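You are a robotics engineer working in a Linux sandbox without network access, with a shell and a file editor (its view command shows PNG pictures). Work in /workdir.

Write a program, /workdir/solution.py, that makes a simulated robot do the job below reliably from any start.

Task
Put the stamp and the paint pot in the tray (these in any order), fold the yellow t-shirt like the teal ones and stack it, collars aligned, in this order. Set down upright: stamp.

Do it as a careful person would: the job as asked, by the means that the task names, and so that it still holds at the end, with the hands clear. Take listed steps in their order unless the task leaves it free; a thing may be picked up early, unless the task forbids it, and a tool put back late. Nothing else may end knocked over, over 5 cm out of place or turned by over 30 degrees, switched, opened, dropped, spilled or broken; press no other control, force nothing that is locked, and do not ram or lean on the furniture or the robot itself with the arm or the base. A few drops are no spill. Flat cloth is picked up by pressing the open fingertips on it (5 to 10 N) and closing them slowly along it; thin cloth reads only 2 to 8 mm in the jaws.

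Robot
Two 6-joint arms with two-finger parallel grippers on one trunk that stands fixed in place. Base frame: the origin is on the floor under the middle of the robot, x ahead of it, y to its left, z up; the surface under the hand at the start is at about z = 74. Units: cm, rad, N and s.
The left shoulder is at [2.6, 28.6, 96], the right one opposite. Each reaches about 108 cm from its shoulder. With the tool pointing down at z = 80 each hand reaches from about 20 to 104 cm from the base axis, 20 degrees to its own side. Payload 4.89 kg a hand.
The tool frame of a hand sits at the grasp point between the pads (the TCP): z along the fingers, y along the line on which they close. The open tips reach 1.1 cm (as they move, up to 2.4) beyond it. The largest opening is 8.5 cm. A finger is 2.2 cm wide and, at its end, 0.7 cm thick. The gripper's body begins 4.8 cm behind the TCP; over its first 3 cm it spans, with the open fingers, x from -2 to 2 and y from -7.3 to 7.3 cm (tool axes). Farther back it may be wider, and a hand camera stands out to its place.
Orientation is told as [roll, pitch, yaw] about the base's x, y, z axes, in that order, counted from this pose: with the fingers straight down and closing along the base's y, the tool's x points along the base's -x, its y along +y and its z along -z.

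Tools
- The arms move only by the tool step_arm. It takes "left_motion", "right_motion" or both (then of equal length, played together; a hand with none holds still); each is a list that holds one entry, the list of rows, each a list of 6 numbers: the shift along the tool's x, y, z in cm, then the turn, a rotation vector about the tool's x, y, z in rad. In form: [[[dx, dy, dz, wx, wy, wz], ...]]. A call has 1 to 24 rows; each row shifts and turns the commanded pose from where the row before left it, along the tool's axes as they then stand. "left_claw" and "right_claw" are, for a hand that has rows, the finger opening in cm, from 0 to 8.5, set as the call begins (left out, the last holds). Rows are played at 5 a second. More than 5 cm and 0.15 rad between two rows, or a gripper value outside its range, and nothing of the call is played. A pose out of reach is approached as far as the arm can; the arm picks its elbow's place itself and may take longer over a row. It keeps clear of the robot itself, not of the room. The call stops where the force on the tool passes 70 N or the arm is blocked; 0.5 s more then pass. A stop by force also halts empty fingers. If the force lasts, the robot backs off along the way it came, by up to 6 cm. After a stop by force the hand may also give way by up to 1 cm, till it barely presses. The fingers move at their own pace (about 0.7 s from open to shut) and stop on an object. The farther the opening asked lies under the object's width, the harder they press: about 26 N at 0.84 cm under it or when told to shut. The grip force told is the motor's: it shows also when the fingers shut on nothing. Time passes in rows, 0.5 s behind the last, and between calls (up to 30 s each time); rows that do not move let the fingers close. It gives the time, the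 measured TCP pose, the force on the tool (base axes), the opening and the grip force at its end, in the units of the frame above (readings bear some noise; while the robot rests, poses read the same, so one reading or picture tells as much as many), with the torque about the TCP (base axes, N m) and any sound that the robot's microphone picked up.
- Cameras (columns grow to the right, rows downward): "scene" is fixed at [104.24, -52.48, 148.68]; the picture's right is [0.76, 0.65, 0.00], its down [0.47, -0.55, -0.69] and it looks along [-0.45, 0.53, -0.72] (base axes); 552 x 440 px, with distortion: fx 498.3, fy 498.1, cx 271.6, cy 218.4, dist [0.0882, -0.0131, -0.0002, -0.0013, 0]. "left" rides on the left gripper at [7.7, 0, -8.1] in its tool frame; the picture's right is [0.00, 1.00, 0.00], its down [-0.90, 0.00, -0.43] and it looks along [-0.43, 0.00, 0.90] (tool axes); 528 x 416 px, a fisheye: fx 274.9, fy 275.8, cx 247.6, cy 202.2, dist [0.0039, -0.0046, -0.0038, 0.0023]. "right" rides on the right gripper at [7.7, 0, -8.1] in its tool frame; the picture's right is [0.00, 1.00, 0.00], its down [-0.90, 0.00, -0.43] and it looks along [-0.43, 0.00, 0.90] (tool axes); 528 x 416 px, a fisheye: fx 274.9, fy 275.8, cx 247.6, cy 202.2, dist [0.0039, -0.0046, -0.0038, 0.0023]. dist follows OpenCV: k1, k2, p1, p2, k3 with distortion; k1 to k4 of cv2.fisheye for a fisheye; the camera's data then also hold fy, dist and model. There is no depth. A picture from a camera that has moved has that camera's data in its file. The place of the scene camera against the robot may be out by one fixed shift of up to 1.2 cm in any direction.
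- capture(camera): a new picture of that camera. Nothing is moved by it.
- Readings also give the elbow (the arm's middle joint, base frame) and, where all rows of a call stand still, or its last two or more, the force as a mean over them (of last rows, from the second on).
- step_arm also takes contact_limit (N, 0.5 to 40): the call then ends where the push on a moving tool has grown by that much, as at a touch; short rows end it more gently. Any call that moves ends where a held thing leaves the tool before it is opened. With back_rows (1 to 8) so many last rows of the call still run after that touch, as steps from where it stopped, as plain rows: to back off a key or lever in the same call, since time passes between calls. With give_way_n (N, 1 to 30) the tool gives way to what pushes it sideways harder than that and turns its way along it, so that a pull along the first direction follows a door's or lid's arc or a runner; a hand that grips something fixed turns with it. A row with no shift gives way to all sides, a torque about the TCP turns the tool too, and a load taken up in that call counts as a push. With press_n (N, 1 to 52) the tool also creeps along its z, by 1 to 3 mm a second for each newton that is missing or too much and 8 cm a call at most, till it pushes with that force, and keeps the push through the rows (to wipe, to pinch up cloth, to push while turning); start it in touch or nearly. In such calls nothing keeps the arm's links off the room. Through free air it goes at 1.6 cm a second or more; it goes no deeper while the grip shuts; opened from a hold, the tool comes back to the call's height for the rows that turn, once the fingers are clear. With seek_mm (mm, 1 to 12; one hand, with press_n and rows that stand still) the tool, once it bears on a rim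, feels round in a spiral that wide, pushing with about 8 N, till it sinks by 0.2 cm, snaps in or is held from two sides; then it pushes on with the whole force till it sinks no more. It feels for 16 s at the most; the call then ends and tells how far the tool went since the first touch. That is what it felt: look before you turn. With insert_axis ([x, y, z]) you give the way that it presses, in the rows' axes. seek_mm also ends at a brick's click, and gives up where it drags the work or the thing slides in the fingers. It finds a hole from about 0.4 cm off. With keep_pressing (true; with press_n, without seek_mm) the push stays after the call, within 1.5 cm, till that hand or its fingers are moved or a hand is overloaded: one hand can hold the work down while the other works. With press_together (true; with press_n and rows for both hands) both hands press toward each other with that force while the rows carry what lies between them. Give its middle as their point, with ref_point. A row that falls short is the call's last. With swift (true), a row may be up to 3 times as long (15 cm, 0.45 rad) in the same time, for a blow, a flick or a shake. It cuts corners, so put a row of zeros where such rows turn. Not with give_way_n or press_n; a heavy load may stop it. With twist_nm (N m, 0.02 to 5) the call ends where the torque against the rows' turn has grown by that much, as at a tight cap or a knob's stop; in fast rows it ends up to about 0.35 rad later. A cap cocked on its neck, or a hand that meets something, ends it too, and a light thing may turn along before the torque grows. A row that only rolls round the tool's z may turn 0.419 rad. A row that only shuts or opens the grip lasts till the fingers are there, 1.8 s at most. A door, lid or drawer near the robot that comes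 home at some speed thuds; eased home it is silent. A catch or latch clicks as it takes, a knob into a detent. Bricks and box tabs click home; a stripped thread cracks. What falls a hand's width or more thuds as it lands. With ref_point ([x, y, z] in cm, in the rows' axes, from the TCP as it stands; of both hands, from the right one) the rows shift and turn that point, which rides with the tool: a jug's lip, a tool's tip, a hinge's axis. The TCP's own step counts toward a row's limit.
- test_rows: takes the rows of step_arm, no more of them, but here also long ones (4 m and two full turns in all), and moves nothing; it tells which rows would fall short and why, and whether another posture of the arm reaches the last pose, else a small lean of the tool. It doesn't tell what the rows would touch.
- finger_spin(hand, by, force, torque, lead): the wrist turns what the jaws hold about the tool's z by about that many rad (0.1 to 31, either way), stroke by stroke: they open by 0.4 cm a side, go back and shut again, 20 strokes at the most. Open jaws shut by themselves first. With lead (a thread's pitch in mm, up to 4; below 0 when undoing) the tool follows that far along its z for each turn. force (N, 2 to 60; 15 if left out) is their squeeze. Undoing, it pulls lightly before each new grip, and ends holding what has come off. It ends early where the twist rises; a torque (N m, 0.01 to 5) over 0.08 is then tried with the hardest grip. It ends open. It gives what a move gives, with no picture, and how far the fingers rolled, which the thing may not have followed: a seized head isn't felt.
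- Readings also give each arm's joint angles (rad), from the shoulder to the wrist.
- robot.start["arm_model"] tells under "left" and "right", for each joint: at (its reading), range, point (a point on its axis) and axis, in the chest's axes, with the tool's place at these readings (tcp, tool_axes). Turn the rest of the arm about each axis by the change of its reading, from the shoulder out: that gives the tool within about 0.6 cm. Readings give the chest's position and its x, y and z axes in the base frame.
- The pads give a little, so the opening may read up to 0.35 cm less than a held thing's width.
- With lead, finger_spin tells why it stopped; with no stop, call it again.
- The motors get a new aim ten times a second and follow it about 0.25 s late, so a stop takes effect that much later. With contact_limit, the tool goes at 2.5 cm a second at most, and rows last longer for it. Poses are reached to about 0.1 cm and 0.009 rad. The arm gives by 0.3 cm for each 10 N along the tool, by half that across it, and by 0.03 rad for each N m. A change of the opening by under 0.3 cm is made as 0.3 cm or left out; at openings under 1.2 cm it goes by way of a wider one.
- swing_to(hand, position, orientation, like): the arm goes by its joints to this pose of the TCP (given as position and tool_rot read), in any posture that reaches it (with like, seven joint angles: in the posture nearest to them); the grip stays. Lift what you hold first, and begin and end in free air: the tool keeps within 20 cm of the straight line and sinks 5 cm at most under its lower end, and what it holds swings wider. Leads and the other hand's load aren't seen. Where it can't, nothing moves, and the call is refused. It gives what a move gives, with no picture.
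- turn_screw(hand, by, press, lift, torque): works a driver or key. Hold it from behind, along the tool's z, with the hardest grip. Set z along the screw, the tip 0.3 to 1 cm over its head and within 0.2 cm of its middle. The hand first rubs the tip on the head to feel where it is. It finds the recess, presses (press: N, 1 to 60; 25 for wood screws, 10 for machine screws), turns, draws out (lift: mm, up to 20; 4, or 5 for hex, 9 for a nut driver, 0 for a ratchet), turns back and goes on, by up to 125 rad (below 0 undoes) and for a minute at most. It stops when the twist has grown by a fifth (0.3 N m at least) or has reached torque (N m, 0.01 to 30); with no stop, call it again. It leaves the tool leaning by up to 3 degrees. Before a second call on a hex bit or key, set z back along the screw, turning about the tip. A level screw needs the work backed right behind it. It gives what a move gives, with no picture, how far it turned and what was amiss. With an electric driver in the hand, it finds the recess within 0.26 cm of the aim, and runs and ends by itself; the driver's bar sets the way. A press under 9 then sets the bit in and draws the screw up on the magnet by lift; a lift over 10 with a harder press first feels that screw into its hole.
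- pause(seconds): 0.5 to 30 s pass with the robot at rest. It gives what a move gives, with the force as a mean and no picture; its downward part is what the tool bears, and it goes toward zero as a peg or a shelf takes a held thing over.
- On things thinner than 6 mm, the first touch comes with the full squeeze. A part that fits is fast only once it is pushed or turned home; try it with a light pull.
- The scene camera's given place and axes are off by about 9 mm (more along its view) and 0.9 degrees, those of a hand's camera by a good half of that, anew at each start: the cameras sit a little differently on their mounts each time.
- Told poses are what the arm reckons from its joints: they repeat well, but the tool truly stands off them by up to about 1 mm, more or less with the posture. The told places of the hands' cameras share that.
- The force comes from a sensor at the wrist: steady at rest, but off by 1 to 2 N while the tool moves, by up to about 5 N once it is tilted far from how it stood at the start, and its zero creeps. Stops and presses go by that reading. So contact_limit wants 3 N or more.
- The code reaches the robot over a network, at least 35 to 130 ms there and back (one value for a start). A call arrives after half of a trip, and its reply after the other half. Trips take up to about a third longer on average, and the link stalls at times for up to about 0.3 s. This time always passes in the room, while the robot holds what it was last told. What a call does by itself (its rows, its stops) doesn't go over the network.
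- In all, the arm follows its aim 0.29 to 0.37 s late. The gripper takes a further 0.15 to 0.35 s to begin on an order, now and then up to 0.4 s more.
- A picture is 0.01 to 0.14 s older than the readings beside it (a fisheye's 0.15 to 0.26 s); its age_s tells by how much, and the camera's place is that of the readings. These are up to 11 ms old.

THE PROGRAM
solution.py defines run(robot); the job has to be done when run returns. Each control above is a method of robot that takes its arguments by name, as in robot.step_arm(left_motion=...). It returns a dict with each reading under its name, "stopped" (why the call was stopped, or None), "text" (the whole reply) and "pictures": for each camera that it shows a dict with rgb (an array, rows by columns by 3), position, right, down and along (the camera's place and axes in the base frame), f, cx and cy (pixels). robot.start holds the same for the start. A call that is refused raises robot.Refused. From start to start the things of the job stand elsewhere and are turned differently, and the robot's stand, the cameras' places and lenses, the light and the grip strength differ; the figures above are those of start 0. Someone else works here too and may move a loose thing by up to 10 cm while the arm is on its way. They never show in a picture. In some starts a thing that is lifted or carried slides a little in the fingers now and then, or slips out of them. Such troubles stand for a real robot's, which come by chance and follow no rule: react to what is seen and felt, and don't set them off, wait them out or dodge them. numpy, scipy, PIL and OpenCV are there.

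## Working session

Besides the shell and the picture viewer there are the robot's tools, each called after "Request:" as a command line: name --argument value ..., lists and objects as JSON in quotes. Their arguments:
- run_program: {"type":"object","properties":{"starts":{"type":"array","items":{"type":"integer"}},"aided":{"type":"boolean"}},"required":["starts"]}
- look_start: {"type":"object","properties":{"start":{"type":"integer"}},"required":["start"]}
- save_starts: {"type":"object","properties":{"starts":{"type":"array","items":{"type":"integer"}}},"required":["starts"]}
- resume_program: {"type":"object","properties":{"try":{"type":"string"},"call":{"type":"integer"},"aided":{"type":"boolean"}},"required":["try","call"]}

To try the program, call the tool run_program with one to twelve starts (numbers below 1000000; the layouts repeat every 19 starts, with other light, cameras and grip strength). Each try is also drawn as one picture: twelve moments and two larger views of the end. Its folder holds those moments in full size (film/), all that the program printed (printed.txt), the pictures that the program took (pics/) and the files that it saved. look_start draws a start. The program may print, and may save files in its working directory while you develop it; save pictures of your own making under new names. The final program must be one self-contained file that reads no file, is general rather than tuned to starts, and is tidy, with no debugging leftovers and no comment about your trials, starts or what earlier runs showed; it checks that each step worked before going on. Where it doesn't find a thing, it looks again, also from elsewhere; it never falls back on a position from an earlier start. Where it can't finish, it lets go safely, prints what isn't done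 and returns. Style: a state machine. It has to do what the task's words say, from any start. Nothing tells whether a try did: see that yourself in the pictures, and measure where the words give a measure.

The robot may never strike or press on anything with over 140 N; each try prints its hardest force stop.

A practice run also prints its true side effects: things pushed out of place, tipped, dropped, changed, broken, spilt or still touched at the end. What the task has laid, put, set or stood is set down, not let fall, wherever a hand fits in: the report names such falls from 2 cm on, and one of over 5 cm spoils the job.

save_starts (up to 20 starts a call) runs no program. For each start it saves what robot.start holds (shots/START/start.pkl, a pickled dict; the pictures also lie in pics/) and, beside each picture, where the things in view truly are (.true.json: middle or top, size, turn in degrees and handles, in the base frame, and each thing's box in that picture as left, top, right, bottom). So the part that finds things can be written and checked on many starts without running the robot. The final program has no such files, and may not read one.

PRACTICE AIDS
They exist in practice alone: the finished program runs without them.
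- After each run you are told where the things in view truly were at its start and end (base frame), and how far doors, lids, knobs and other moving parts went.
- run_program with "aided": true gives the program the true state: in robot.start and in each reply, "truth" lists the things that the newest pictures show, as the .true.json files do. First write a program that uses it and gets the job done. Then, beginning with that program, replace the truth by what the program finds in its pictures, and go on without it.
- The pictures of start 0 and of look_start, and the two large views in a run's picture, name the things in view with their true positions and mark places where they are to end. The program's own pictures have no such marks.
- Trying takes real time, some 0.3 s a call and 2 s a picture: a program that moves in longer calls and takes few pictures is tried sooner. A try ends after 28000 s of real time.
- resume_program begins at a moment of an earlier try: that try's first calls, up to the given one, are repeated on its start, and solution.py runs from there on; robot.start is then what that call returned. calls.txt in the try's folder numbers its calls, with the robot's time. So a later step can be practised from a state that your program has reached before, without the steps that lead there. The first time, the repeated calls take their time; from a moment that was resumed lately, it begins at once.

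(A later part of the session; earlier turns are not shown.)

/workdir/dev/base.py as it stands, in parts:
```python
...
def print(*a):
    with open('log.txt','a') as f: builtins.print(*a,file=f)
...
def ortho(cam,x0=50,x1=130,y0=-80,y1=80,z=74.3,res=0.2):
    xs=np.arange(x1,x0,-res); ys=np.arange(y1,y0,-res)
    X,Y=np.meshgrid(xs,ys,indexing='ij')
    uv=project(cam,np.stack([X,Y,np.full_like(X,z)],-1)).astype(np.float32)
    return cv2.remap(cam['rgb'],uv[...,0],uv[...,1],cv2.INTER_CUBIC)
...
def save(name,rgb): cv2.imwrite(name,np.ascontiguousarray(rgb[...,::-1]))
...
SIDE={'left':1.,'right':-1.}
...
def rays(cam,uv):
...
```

View /workdir/viz/a.png

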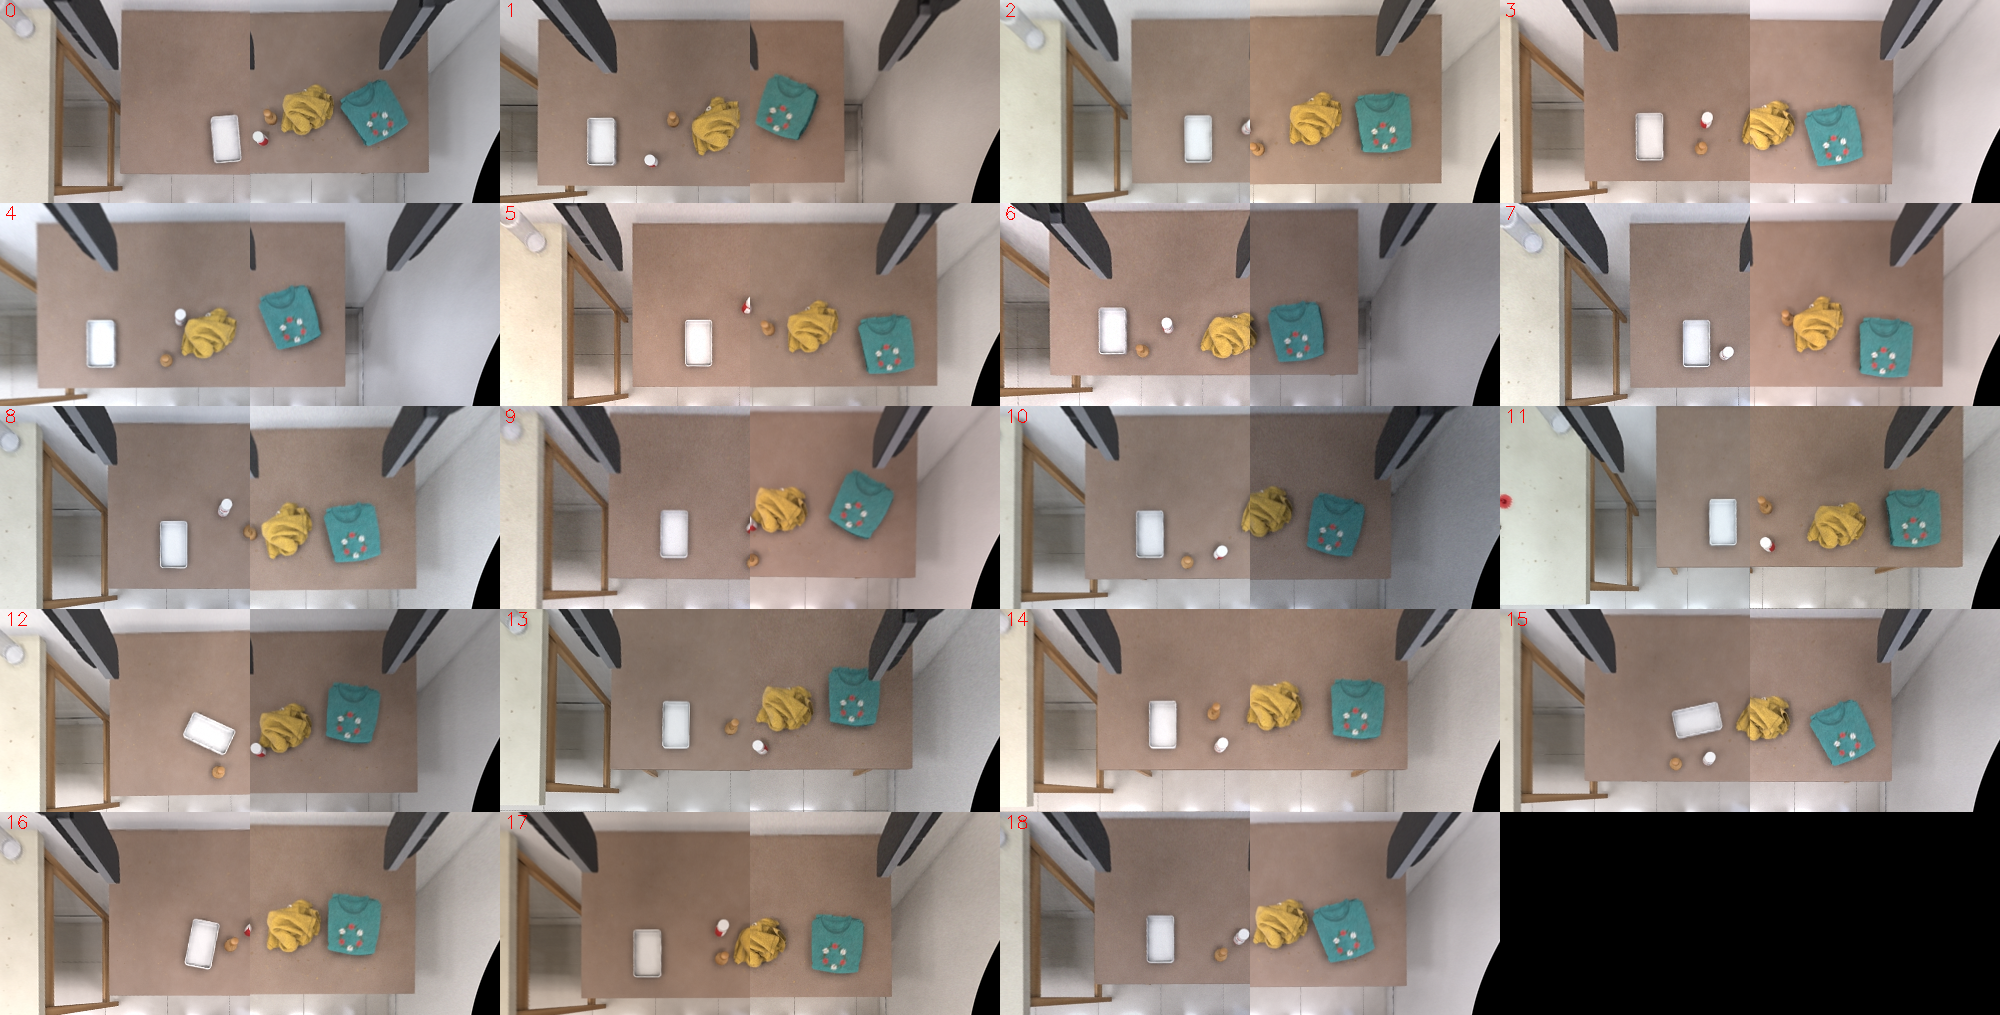

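```bash
cd /workdir; cat > /tmp/cal.py <<'E'
import pickle,sys,numpy as np,cv2,time,itertools
sys.path.insert(0,'/workdir/dev'); from base import *
import builtins; print=builtins.print
from scipy.optimize import least_squares
def fix(cam,e):
    M=np.stack([cam['right'],cam['down'],cam['along']],1); c=dict(cam)
    c['position']=np.array(cam['position'])+M@e[:3]
    c['right'],c['down'],c['along']=(M@Rot.from_rotvec(e[3:]).as_matrix()).T
    return c
def calib(views):
    sift=cv2.SIFT_create(1500,contrastThreshold=0.012); F=[]
    for v in views:
        g=cv2.cvtColor(v['rgb'],cv2.COLOR_RGB2GRAY)
        k,d=sift.detectAndCompute(g,None); M=np.stack([v['right'],v['down'],v['along']],1)
        F.append((rays(v,[p.pt for p in k])@M,d,M,np.array(v['position'])))
    pairs=[]
    for a,b in itertools.combinations(F,2):
        m=[(x.queryIdx,x.trainIdx) for x,y in cv2.BFMatcher().knnMatch(a[1],b[1],2) if x.distance<0.8*y.distance]
        i,j=np.array(m).T; far=np.einsum('ij,ij->i',a[0][i],b[0][j])<np.cos(0.03)
        pairs.append([a[0][i[far]],a[2],a[3],b[0][j[far]],b[2],b[3]])
    def res(e,split=False):
        Q=Rot.from_rotvec(e[3:]).as_matrix(); out=[]
        for da,Ma,pa,db,Mb,pb in pairs:
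            t=pb+Mb@e[:3]-pa-Ma@e[:3]; t/=np.linalg.norm(t); u=da@(Ma@Q).T; w=db@(Mb@Q).T
            out.append(np.einsum('ij,ij->i',np.cross(t,u),w)/np.sqrt((np.cross(t,u)**2+np.cross(t,w)**2).sum(1)))
        return out if split else np.r_[np.concatenate(out)/0.0015,e[:3]/0.5,e[3:]/0.008]
    e=np.zeros(6)
    for gate,fs in((0.04,6),(0.012,2),(0.005,1)):
        for p,r in zip(pairs,res(e,True)): k=abs(r)<gate; p[0]=p[0][k]; p[3]=p[3][k]
        e=least_squares(res,e,loss='cauchy',f_scale=fs,x_scale=[1,1,1,.02,.02,.02]).x
    return e,sum(len(p[0]) for p in pairs)
def lid(cam,c):
    o=ortho(cam,c[0]-4,c[0]+4,c[1]-4,c[1]+4,79.5,0.1).min(2).astype(np.float32)
    if o.min()==0: return None
    gx,gy=cv2.Sobel(o,-1,1,0),cv2.Sobel(o,-1,0,1); best=None
    y,x=np.mgrid[-25:26,-25:26]; r=np.hypot(x,y)+1e-6; w=np.exp(-(r-21.5)**2/2)
    S=cv2.filter2D(np.tanh(gx/60),-1,(-w*x/r).astype(np.float32))+cv2.filter2D(np.tanh(gy/60),-1,(-w*y/r).astype(np.float32))
    i,j=np.unravel_index(S.argmax(),S.shape); return np.array([4-i*.1,4-j*.1])
if __name__=='__main__':
  E0=[];E1=[]
  for s in range(19):
    D=pickle.load(open(f'/workdir/data/s{s}.pkl','rb')); T=pickle.load(open(f'/workdir/data/t{s}.pkl','rb'))
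    for h in SIDE:
        V=[p for c,p,_,_ in D if c==h]; t=time.time(); e,n=calib(V[:4]); t=time.time()-t
        c=T['paint pot']['centre']; W=[v for v in V if np.linalg.norm(np.array(v['position'][:2])-c[:2])<40]
        a=[lid(v,c) for v in W]; b=[lid(fix(v,e),c) for v in W]
        a=[np.linalg.norm(x) for x in a if x is not None]; b=[np.linalg.norm(x) for x in b if x is not None]; E0+=a;E1+=b
        print(s,h[0],n,f'{t:.1f}s',e[:3].round(2),np.degrees(e[3:]).round(2),np.round(a,1),np.round(b,1))
  print(np.percentile(E0,[50,75,90]),np.percentile(E1,[50,75,90]))
E
python3 /tmp/cal.py
```

```text
0 l 68 0.4s [-0.7  -0.51 -0.23] [-0.7   0.11 -0.8 ] [1.1 1.2] [0.9 0.7]
0 r 259 0.3s [ 0.09  0.31 -1.03] [-0.47  0.22  0.37] [1.8 1.7 0.6] [0.1 0.1 0.2]
1 l 61 0.3s [-0.28 -1.6   0.01] [-1.14  0.34  1.15] [0.7 1.  1.1 0.9 1.2] [1.8 1.2 2.1 1.2 2. ]
1 r 80 0.3s [ 0.42  0.2  -1.16] [ 0.03 -0.62  0.19] [] []
2 l 86 0.3s [ 0.17 -0.05 -0.97] [-0.07 -0.37 -0.02] [0.6] [0.4]
2 r 181 0.3s [-0.75  0.24  0.01] [0.3  0.   0.55] [0.7] [0.2]
3 l 96 0.3s [-0.09  0.13 -2.28] [0.28 0.09 0.52] [1.  1.1 1.1] [1.5 0.8 0.4]
3 r 233 0.2s [ 0.42 -0.5   0.4 ] [ 0.15 -0.15 -0.51] [] []
4 l 73 0.3s [-0.06 -0.37 -0.04] [-0.07 -0.16  0.33] [0.3 0.2 0.2 0.1] [0.6 0.6 0.6 0.6]
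4 r 124 0.3s [0.33 0.31 0.13] [ 0.46 -0.33 -0.09] [] []
5 l 54 0.3s [-0.34 -0.81 -0.11] [-0.14  0.4  -0.19] [0.4] [0.3]
5 r 132 0.3s [-0.17  0.18  0.12] [ 0.29 -0.3   0.12] [0.1] [0.4]
6 l 53 0.4s [-1.07  0.07 -0.  ] [ 0.18  0.25 -0.11] [0.7 0.9 0.9 1.1] [0.6 0.6 0.7 0.6]
6 r 120 0.3s [-0.5  -0.43  0.05] [-0.05  0.63  0.13] [] []
7 l 55 0.3s [-0.88  0.18 -0.12] [ 0.07 -0.34  0.58] [1.3 0.9 0.7] [0.4 0.4 0.1]
7 r 165 0.3s [ 0.04 -0.02  0.11] [0.26 0.64 0.04] [] []
8 l 70 0.3s [-0.53 -0.25  2.67] [ 0.75  0.53 -0.76] [0.3 0.3 0.6] [3.2 1.7 1.2]
8 r 226 0.3s [ 0.32  0.04 -0.91] [-0.26  0.06  0.54] [] []
9 l 63 0.3s [0.18 0.02 0.48] [-0.06 -0.11 -0.46] [0.7] [0.4]
9 r 155 0.2s [-0.7  -0.38 -0.13] [ 0.27  0.58 -0.31] [0.6] [0.7 0.5]
10 l 86 0.3s [ 0.29 -0.39 -0.16] [-0.51 -0.03  0.24] [0.1 0.2 0.3] [0.1 0.1 0.1]
10 r 133 0.3s [-0.39  0.21  0.26] [ 0.09 -0.16  0.22] [0.9] [0.4]
11 l 60 0.2s [-0.14  0.37  0.02] [-0.21 -0.   -0.13] [1.4] [0.8]
11 r 151 0.3s [ 0.14 -0.2   0.61] [-0.03 -0.17  0.08] [0.3 0.2 0.3] [0.5 0.3 0.3]
12 l 59 0.3s [-0.16  0.11  0.34] [-0.65  0.35  0.35] [0.8] [0.2]
12 r 230 0.3s [-0.08  0.02 -0.  ] [-0.09  0.51 -0.  ] [1.4 1.4] [1.  0.7]
13 l 65 0.2s [ 0.64 -0.56 -0.16] [-0.82  0.07  0.35] [0.4 0.8] [0.4 0.3]
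13 r 167 0.3s [-0.41  0.32 -0.07] [ 0.36 -0.42  0.13] [0.2 0.4 0.7] [0.7 0.4 0.3]
14 l 92 0.3s [-0.51  0.66  0.03] [0.77 0.81 0.94] [0.2 0.3 0.1] [0.3 0.4 0.3]
14 r 178 0.3s [ 0.16 -0.32  0.29] [-0.08  0.42  0.12] [] []
15 l 76 0.3s [-0.12  0.03 -0.12] [ 0.43  0.14 -0.24] [3.  0.1 0.1 0.1] [3.8 0.4 0.5 0.3]
15 r 196 0.3s [ 0.23 -0.25 -0.13] [-0.39 -0.8   0.28] [] []
16 l 29 0.3s [-0.6  -0.78 -0.13] [ 0.4   0.52 -0.59] [0.1 0.1] [1.2 0.9]
16 r 146 0.3s [-0.03  0.05  0.26] [ 0.87 -0.59 -0.29] [1.5] [0.1]
17 l 85 0.2s [-0.32  0.49  0.19] [-0.69 -0.25  0.01] [3.3 0.8 0.8] [3.5 0.9 0.4]
17 r 182 0.3s [-0.22 -0.27  0.68] [-0.44  0.    0.12] [] []
18 l 72 0.3s [-0.05  0.08  0.02] [ 0.19 -0.45 -0.03] [0.6 0.4] [0.1 0.1]
18 r 316 0.2s [ 0.17 -0.07  0.94] [-0.54  0.13  0.44] [1.] [0.7]
[0.7        1.00498756 1.40312808] [0.5        0.77616305 1.59477276]
```

```bash
cd /workdir; cat > /tmp/v.py <<'E'
import pickle,sys,numpy as np,cv2
sys.path.insert(0,'/workdir/dev'); from base import *
ims=[]
for s in (0,8,10):
    D=pickle.load(open(f'/workdir/data/s{s}.pkl','rb')); row=[]
    for k in (2,4,6,7):
        o=ortho(D[k][1],55,125,-20,50,74,0.15) if k!=7 else ortho(D[k][1],55,125,-45,25,74,0.15)
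        g=np.log(o.astype(np.float32).mean(2)+5); g=cv2.GaussianBlur(g,(0,0),1.5)-cv2.GaussianBlur(g,(0,0),8); row.append(np.clip(128+g*2500,0,255).astype(np.uint8))
    ims.append(np.hstack(row))
cv2.imwrite('/workdir/viz/a.png',np.vstack(ims))
E
python3 /tmp/v.py
```

```text
(no output)
```

View /workdir/viz/a.png

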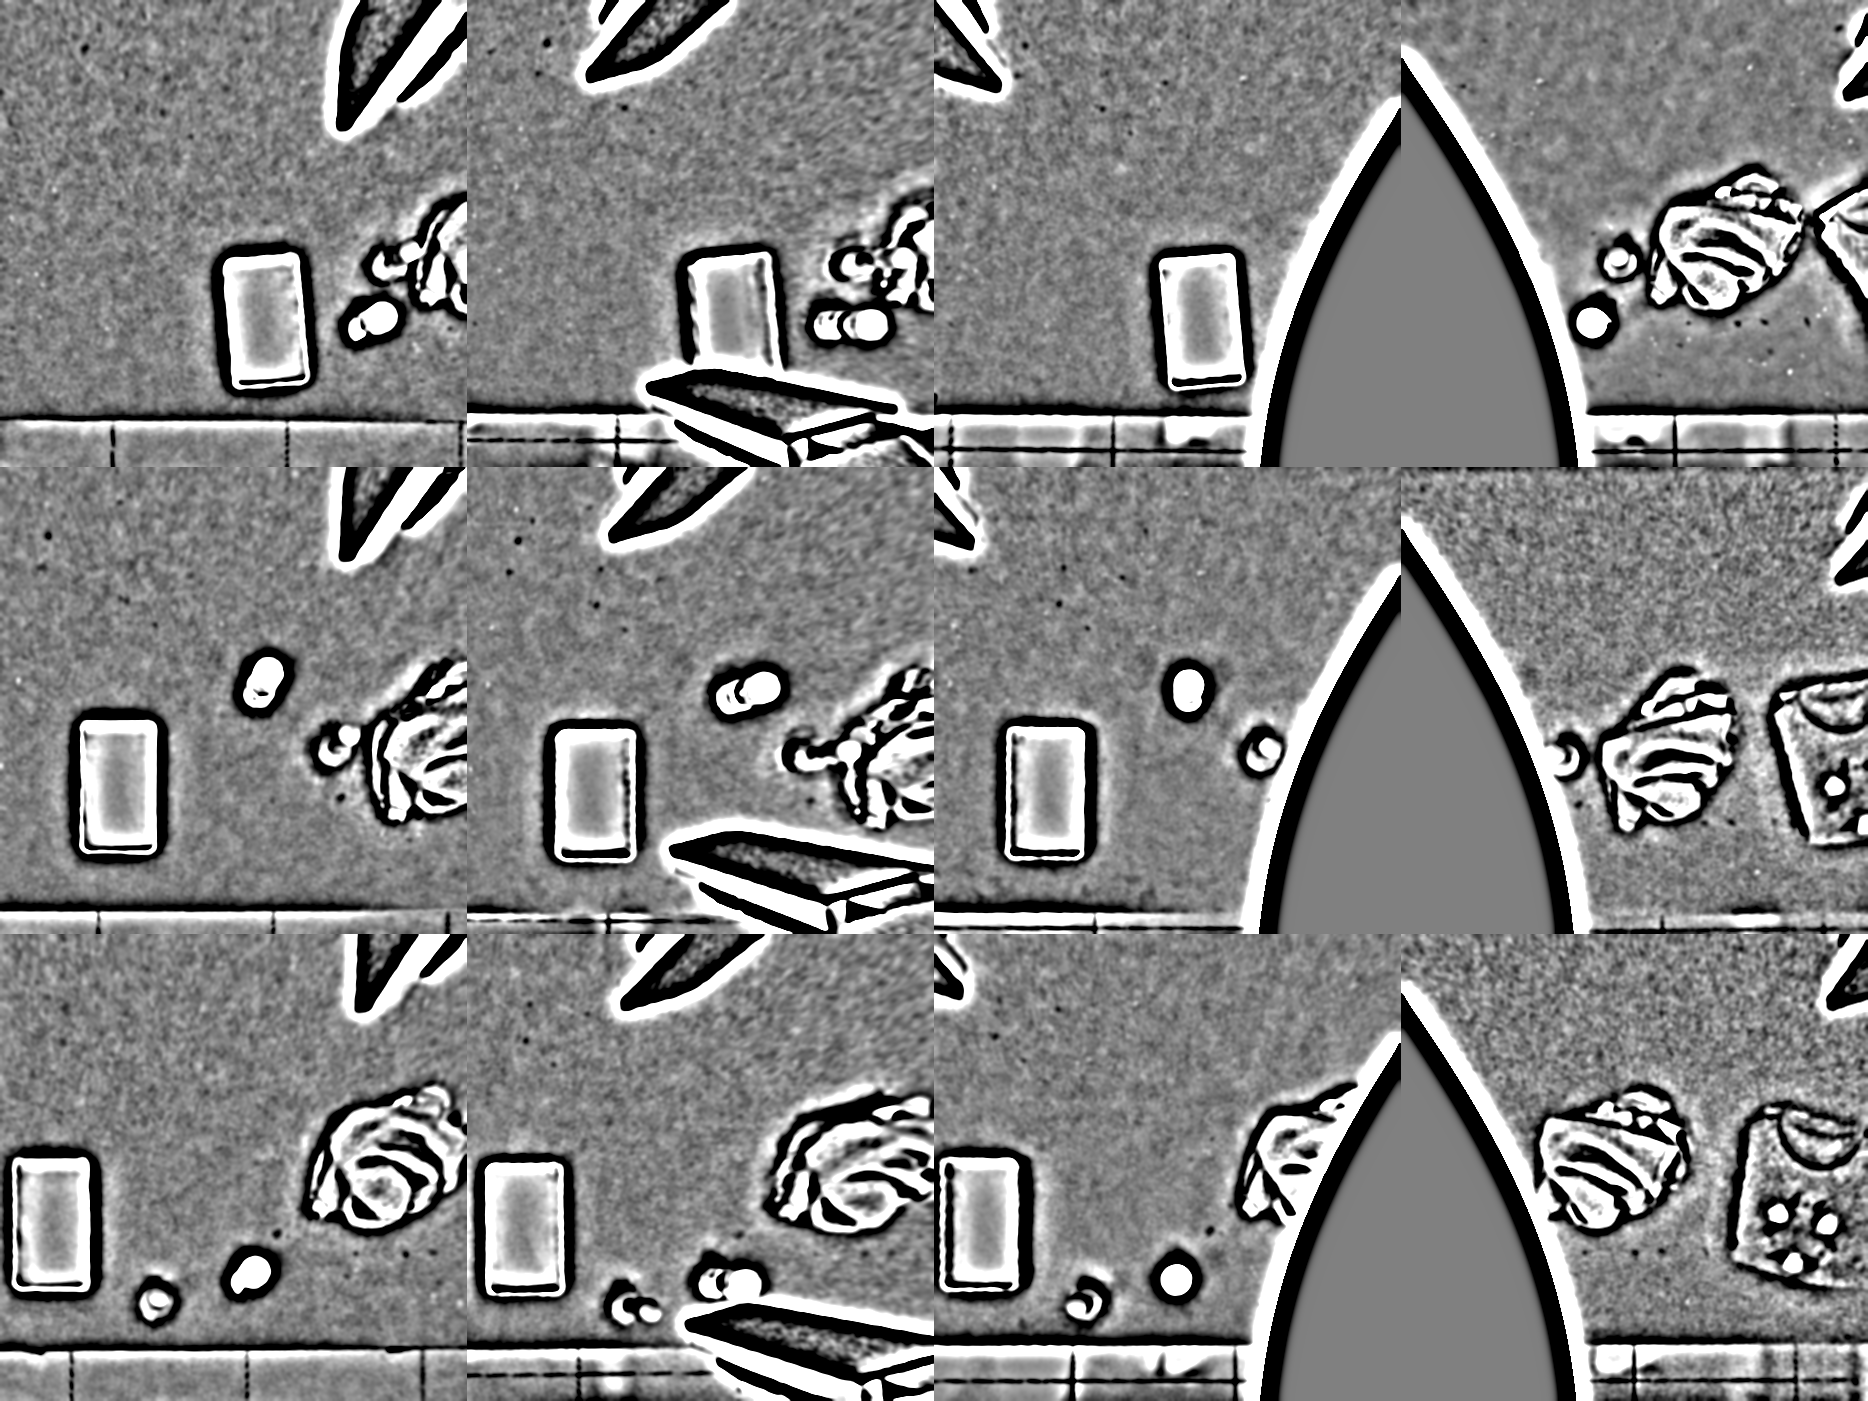

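```bash
cd /workdir; cat > /tmp/v.py <<'E'
import pickle,sys,numpy as np,cv2
sys.path.insert(0,'/workdir/dev'); from base import *
import builtins; print=builtins.print
def feat(o):
    l=np.log(o.reshape(-1,3).astype(np.float32)+4); return np.stack([l[:,0]-l[:,1],l[:,1]-l[:,2],l[:,1]],1)
S={k:[] for k in('table','yellow','teal','knob','lid','tray','floor')}
for s in range(19):
    D=pickle.load(open(f'/workdir/data/s{s}.pkl','rb')); T=pickle.load(open(f'/workdir/data/t{s}.pkl','rb')); line=''
    for k in range(2,10):
        c,p,_,_=D[k]; y=p['position'][1]; t=np.median(feat(ortho(p,72,110,max(y-25,-38),min(y+25,38),74,0.5)),0); line+=f' {c[0]}{t[0]:.2f},{t[1]:.2f},{t[2]:.1f}'
        if k in(2,3):
            S['table'].append(t)
            for n,key,z,r in(('yellow','yellow t-shirt',78,6),('teal','top',78,8),('knob','stamp',79.5,.7),('lid','paint pot',79.5,1),('tray','tray',74.4,3)):
                q=T[key]['centre']
                if abs(q[1]-y)<35: S[n].append(np.median(feat(ortho(p,q[0]-r,q[0]+r,q[1]-r,q[1]+r,z,r/10)),0)-t)
            S['floor'].append(np.median(feat(ortho(p,51,55,y-20,y+20,74,0.3)),0)-t)
    if s<6: print(s,line)
for k,v in S.items(): v=np.array(v); print(k,len(v),v.min(0).round(2),np.median(v,0).round(2),v.max(0).round(2))
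ims=[]
for s in (0,3,7,10):
    D=pickle.load(open(f'/workdir/data/s{s}.pkl','rb')); T=pickle.load(open(f'/workdir/data/t{s}.pkl','rb')); row=[]
    for key,k in(('stamp',6),('stamp',7),('paint pot',6),('paint pot',0),('tray',2),('top',3)):
        q=T[key]['centre']; r=6 if key in('stamp','paint pot') else 18; row.append(ortho(D[k][1],q[0]-r,q[0]+r,q[1]-r,q[1]+r,77,r/120)[:240,:240])
    ims.append(np.hstack(row))
save('/workdir/viz/a.png',np.vstack(ims))
E
python3 /tmp/v.py
```

```text
0  l0.16,0.09,4.9 r0.15,0.09,4.8 l0.16,0.08,4.9 r0.13,0.07,4.8 l0.16,0.08,4.9 r0.14,0.08,4.8 l0.17,0.09,4.9 r0.15,0.09,4.8
1  l0.18,0.12,4.7 r0.21,0.14,4.7 l0.17,0.11,4.8 r0.22,0.15,4.8 l0.17,0.11,4.7 r0.21,0.14,4.8 l0.17,0.11,4.7 r0.22,0.15,4.7
2  l0.14,0.11,4.9 r0.20,0.17,4.9 l0.14,0.10,4.9 r0.19,0.16,4.9 l0.14,0.10,4.9 r0.19,0.16,5.0 l0.14,0.11,4.9 r0.21,0.19,4.8
3  l0.20,0.12,4.9 r0.19,0.10,5.0 l0.19,0.12,5.0 r0.17,0.08,4.9 l0.20,0.12,4.9 r0.19,0.10,5.0 l0.20,0.12,5.0 r0.05,0.03,4.8
4  l0.13,0.07,4.9 r0.13,0.05,4.9 l0.12,0.06,5.0 r0.14,0.06,4.9 l0.12,0.06,4.8 r0.13,0.06,4.8 l0.13,0.07,4.9 r0.13,0.06,4.8
5  l0.21,0.13,4.9 r0.20,0.13,4.9 l0.21,0.12,5.1 r0.19,0.13,4.9 l0.20,0.12,5.0 r0.19,0.13,4.9 l0.21,0.13,5.0 r0.19,0.14,5.0
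table 38 [0.11 0.05 4.55] [0.16 0.1  4.87] [0.22 0.17 5.02]
yellow 21 [0.04 0.53 0.15] [0.04 0.54 0.19] [0.05 0.56 0.26]
teal 18 [-0.72 -0.13 -0.09] [-0.7  -0.11  0.03] [-0.67 -0.1   0.11]
knob 23 [ 0.08  0.15 -0.03] [0.13 0.27 0.11] [0.14 0.33 0.18]
lid 27 [-0.2  -0.15  0.57] [-0.16 -0.11  0.64] [-0.14 -0.07  0.75]
tray 19 [-0.21 -0.13  0.57] [-0.16 -0.11  0.62] [-0.13 -0.07  0.78]
floor 38 [-0.14 -0.11  0.34] [-0.13 -0.09  0.41] [-0.11 -0.08  0.47]
```

View /workdir/viz/a.png

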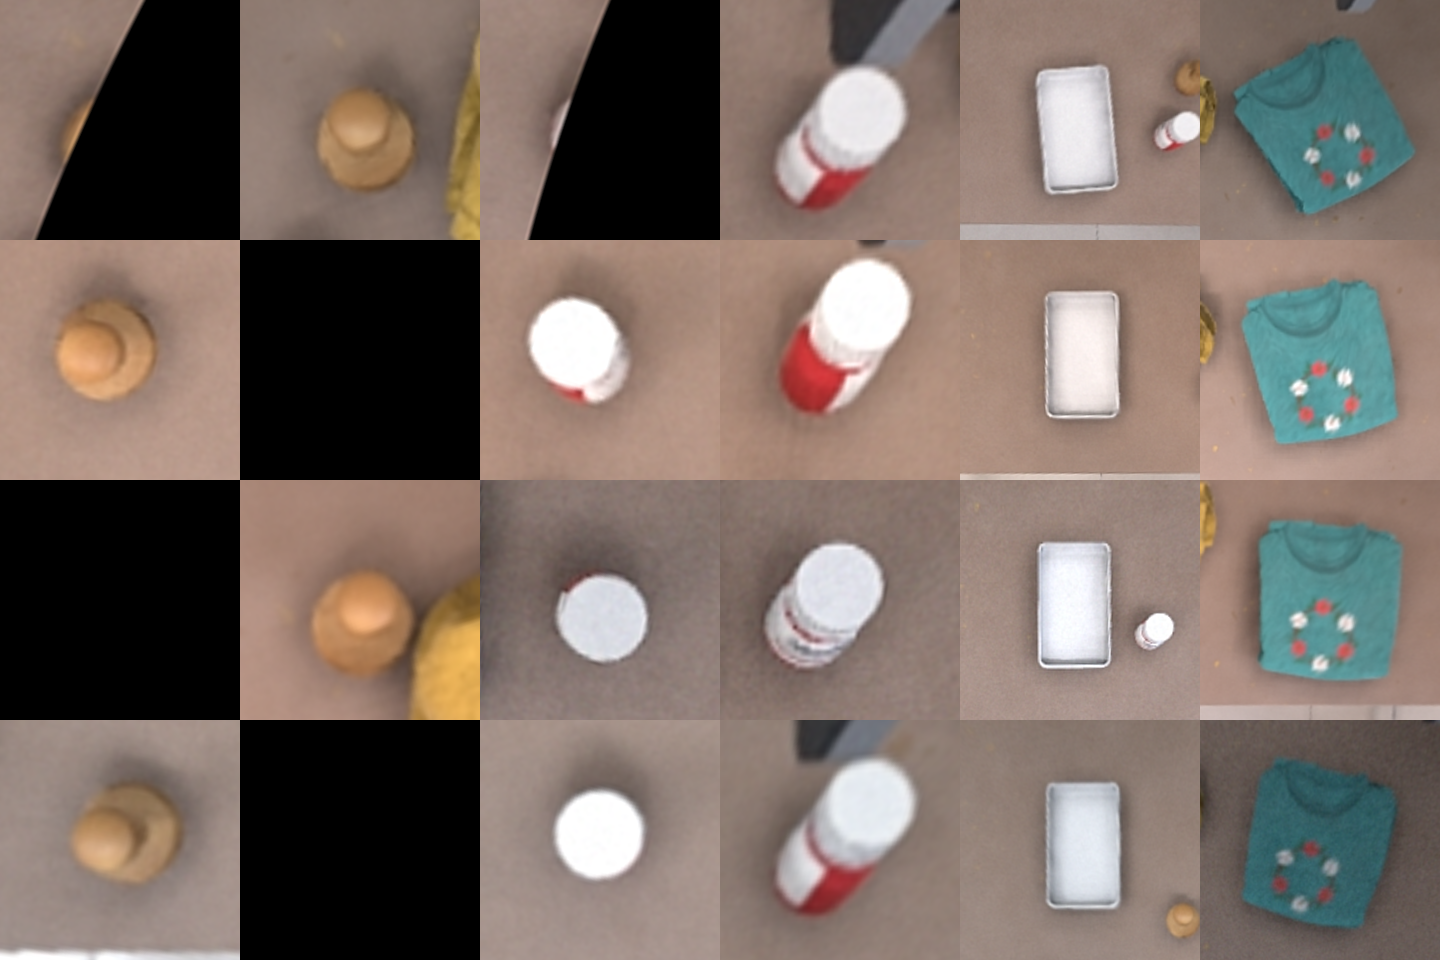

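```bash
cd /workdir; python3 - <<'E'
import pickle,numpy as np
d=pickle.load(open('shots/0/start.pkl','rb'))
for j in d['arm_model']['left']['joints'] if 'joints' in d['arm_model']['left'] else d['arm_model']['left']: print(j)
E
tail -22 runs/004_start17/solution.py; tail -25 runs/005_start17/solution.py; tail -14 runs/008_start17/solution.py; ls runs/00[4-8]*/*.png; grep -h shirt runs/00[5-7]*/log.txt | cut -c1-250 | head
```

```text
at
range
point
axis
slides
tcp
tool_axes
    for h,(p,R) in ps.items(): b.move(contact_limit=4,**{h:(np.r_[p[:2],74.5],R)})
    b.still(list(tg),n,0,press_n=press)
def run(robot):
    print('wall',time.time())
    b=Bot(robot)
    clear_aided(b)
    c=np.array(b.shirt()['centre']); X=75; Y=c[1]+12
    b.move(left=pose('left',(65,40,115)),right=[pose('right',(c[0]-2,c[1]+2,95)),pose('right',(c[0]-2,c[1]+2,81))],claw={'left':8.5,'right':4}) if 0 else None
    b.move(left=pose('left',(65,40,115)),right=pose('right',(c[0]-2,c[1]+2,90)),claw={'left':8.5,'right':4})
    b.move(right=((c[0]-2,c[1]+2,80),None))
    b.still(['right'],1,0)
    b.move(right=[pose('right',(X,c[1],105)),pose('right',(X,Y,128),0,0.5),pose('right',(X,Y-30,98),0,0.3)])
    b.move(left=pose('left',(X,Y+3,110)))
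    p=b.cap('left'); brief(b); o=ortho(p); save('o1.png',o)
    P=ortho_pts(biggest(yellow(o))); tip=P[np.argmax(P[:,1])]; near=P[np.linalg.norm(P-tip,axis=1)<5].mean(0); print(tip,near)
    pinch(b,{'left':(near,0)})
    print(b.last['text'])
    b.cap('left'); brief(b)
    b.move(right=pose('right',(X,Y-32,105),0,0.3),left=((None,None)),claw={'right':8.5})
    b.move(left=[pose('left',(X,Y,110)),pose('left',(X,Y,145),0,0.8)],right=[pose('right',(60,Y-40,105),0,0.3),(np.array([55,Y-40,110]),Rz(1.1)@rot(0,-1.1,0))])
    b.cap('right'); brief(b)
    print('wall',time.time())
    for y in range(-80,81,10): cv2.putText(o,'|'+str(y),(int((y1-y)/res)-1,10),0,.35,(0,0,255))
    for k,p in enumerate(marks): cv2.circle(o,(int((y1-p[1])/res),int((x1-p[0])/res)),3,[(255,0,0),(255,0,255),(0,0,255),(0,255,255),(0,255,0)][k%5],1)
    return o
def top(b,h,name,Y=None):
    p=b.cap(h); brief(b); s=b.shirt(); Y=round(b.pose(h)[0][1]) if Y is None else Y
    o=ortho(p,45,125,Y-45,Y+45,74.4,0.15); save(name+'.png',grid(o,125,Y+45,0.15,s['own_corners']+[s['neck']] if s else ()))
    return ortho_pts(biggest(yellow(o)),125,Y+45,0.15)
def run(robot):
    b=Bot(robot); X,Y=76,6
    b.move(left=[pose('left',(X+6,Y-8,132),0,0.6),pose('left',(X-15,Y+20,98),0,0.3)],right=[pose('right',(60,Y-35,110),0,.3),pose('right',(X,Y-14,112))])
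    P=top(b,'right','a1'); hold=b.pose('left')[0][:2]
    tip=P[np.argmax(np.linalg.norm(P-hold,axis=1))]; near=P[np.linalg.norm(P-tip,axis=1)<4].mean(0); print(tip,near)
    pinch(b,{'right':(near,0)},ztop=78)
    b.cap('right'); brief(b)
    b.move(left=[pose('left',(62,Y+22,105),0,.3),pose('left',(58,Y+21,122),0,.3)],right=[pose('right',(near[0],near[1],90)),pose('right',(58,Y-21,122),0,.3)])
    b.move(left=((58,Y+33,122),None),right=((58,Y-33,122),None),contact_limit=3,step=1)
    print(b.last['left_ft_force'],b.last['right_ft_force'])
    for c in('left','right','scene'): b.cap(c)
    brief(b)
    w=(b.pose('left')[0][1]-b.pose('right')[0][1])/2-1.0
    b.move(**{h:[pose(h,(x,Y+SIDE[h]*w,z),0,.3) for x,z in((46,120),(48,88),(70,84),(96,82))] for h in SIDE})
    for c in('left','right','scene'): b.cap(c)
    b.still(['right'],1,4)
    b.move(right=[pose('right',(92,Y-w,95),0,.3),pose('right',(76,Y-8,122),0,0.1)])
    top(b,'right','a2')
    b.move(left=pose('left',(96,30,78.5),0,0.3))
    b.still(['left'],1,4)
    b.move(left=[pose('left',(94,28,92),0,.3),pose('left',(70,26,100))],right=pose('right',(68,-6,118)))
    cs={'left': np.array([65. , 24.7]), 'right': np.array([63.8, -8.6])}
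    yw={h:-SIDE[h]*np.pi/2 for h in SIDE}
    pinch(b,{h:(cs[h]+[1.0,-SIDE[h]*1.2],yw[h]) for h in SIDE})
    for c in('left','right'): b.cap(c)
    w=(b.pose('left')[0][1]-b.pose('right')[0][1])/2
    b.move(**{h:[pose(h,(x,Y+SIDE[h]*w,z),yw[h],.3*(z>100)) for x,z in((72,100),(70,124),(48,120),(48,88),(70,83),(103,79))] for h in SIDE})
    for c in('left','right'): b.cap(c)
    b.move(**{h:((104,Y+SIDE[h]*w,77.3),None) for h in SIDE})
    b.still(['left','right'],1,2.5)
    b.move(**{h:((105.5,Y+SIDE[h]*w,78),None) for h in SIDE})
    P=lookout(b,'a1',Y)
runs/004_start17/film.png
runs/004_start17/o1.png
runs/004_start3/film.png
runs/004_start3/o1.png
runs/005_start17/a1.png
runs/005_start17/a2.png
runs/005_start17/film.png
runs/006_start17/film.png
runs/007_start17/a1.png
runs/007_start17/a2.png
runs/007_start17/film.png
runs/008_start17/a1.png
runs/008_start17/film.png
   shirt {'centre': [71.8, 14.4, 78.5], 'own_corners': [[73.8, 8.0, 76.8], [79.0, -0.9, 74.2], [88.2, 2.5, 74.1], [62.4, 26.0, 95.5]], 'neck': [73.3, 23.6, 74.1], 'lies_open': 0.32, 'top_z': 97.4}
   shirt {'centre': [72.1, 14.2, 78.6], 'own_corners': [[73.9, 7.9, 76.7], [79.0, -0.9, 74.2], [88.7, 2.6, 74.1], [62.3, 25.9, 95.5]], 'neck': [73.7, 22.5, 74.2], 'lies_open': 0.31, 'top_z': 97.4}
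   shirt {'centre': [58.7, 5.1, 109.1], 'own_corners': [[59.3, 21.0, 86.6], [56.3, -11.3, 86.4], [61.2, -18.4, 119.6], [59.3, 30.5, 119.5]], 'neck': [60.0, 5.4, 110.9], 'lies_open': 0.14, 'top_z': 121.3}
   shirt {'centre': [87.8, 7.2, 74.9], 'own_corners': [[65.3, 24.4, 75.4], [64.3, -8.7, 75.7], [98.8, -18.4, 74.1], [96.9, 29.9, 79.5]], 'neck': [91.1, 7.4, 74.2], 'lies_open': 0.76, 'top_z': 81.4}
   shirt {'centre': [87.9, 7.2, 74.6], 'own_corners': [[65.3, 24.4, 75.4], [64.3, -8.7, 75.7], [98.8, -18.4, 74.1], [99.1, 31.5, 74.9]], 'neck': [91.1, 7.4, 74.2], 'lies_open': 0.77, 'top_z': 76.8}
   shirt {'centre': [63.0, 7.1, 102.3], 'own_corners': [[59.0, 22.5, 123.9], [59.8, -8.7, 124.7], [57.2, -9.9, 87.9], [60.0, 22.9, 88.6]], 'neck': [63.1, 7.7, 80.4], 'lies_open': 0.14, 'top_z': 125.8}
   shirt {'centre': [82.7, 7.0, 74.4], 'own_corners': [[100.0, 22.6, 76.4], [100.1, -9.2, 76.0], [70.7, -10.1, 76.9], [71.4, 24.9, 75.9]], 'neck': [61.2, 7.8, 74.2], 'lies_open': 0.84, 'top_z': 77.0}
```

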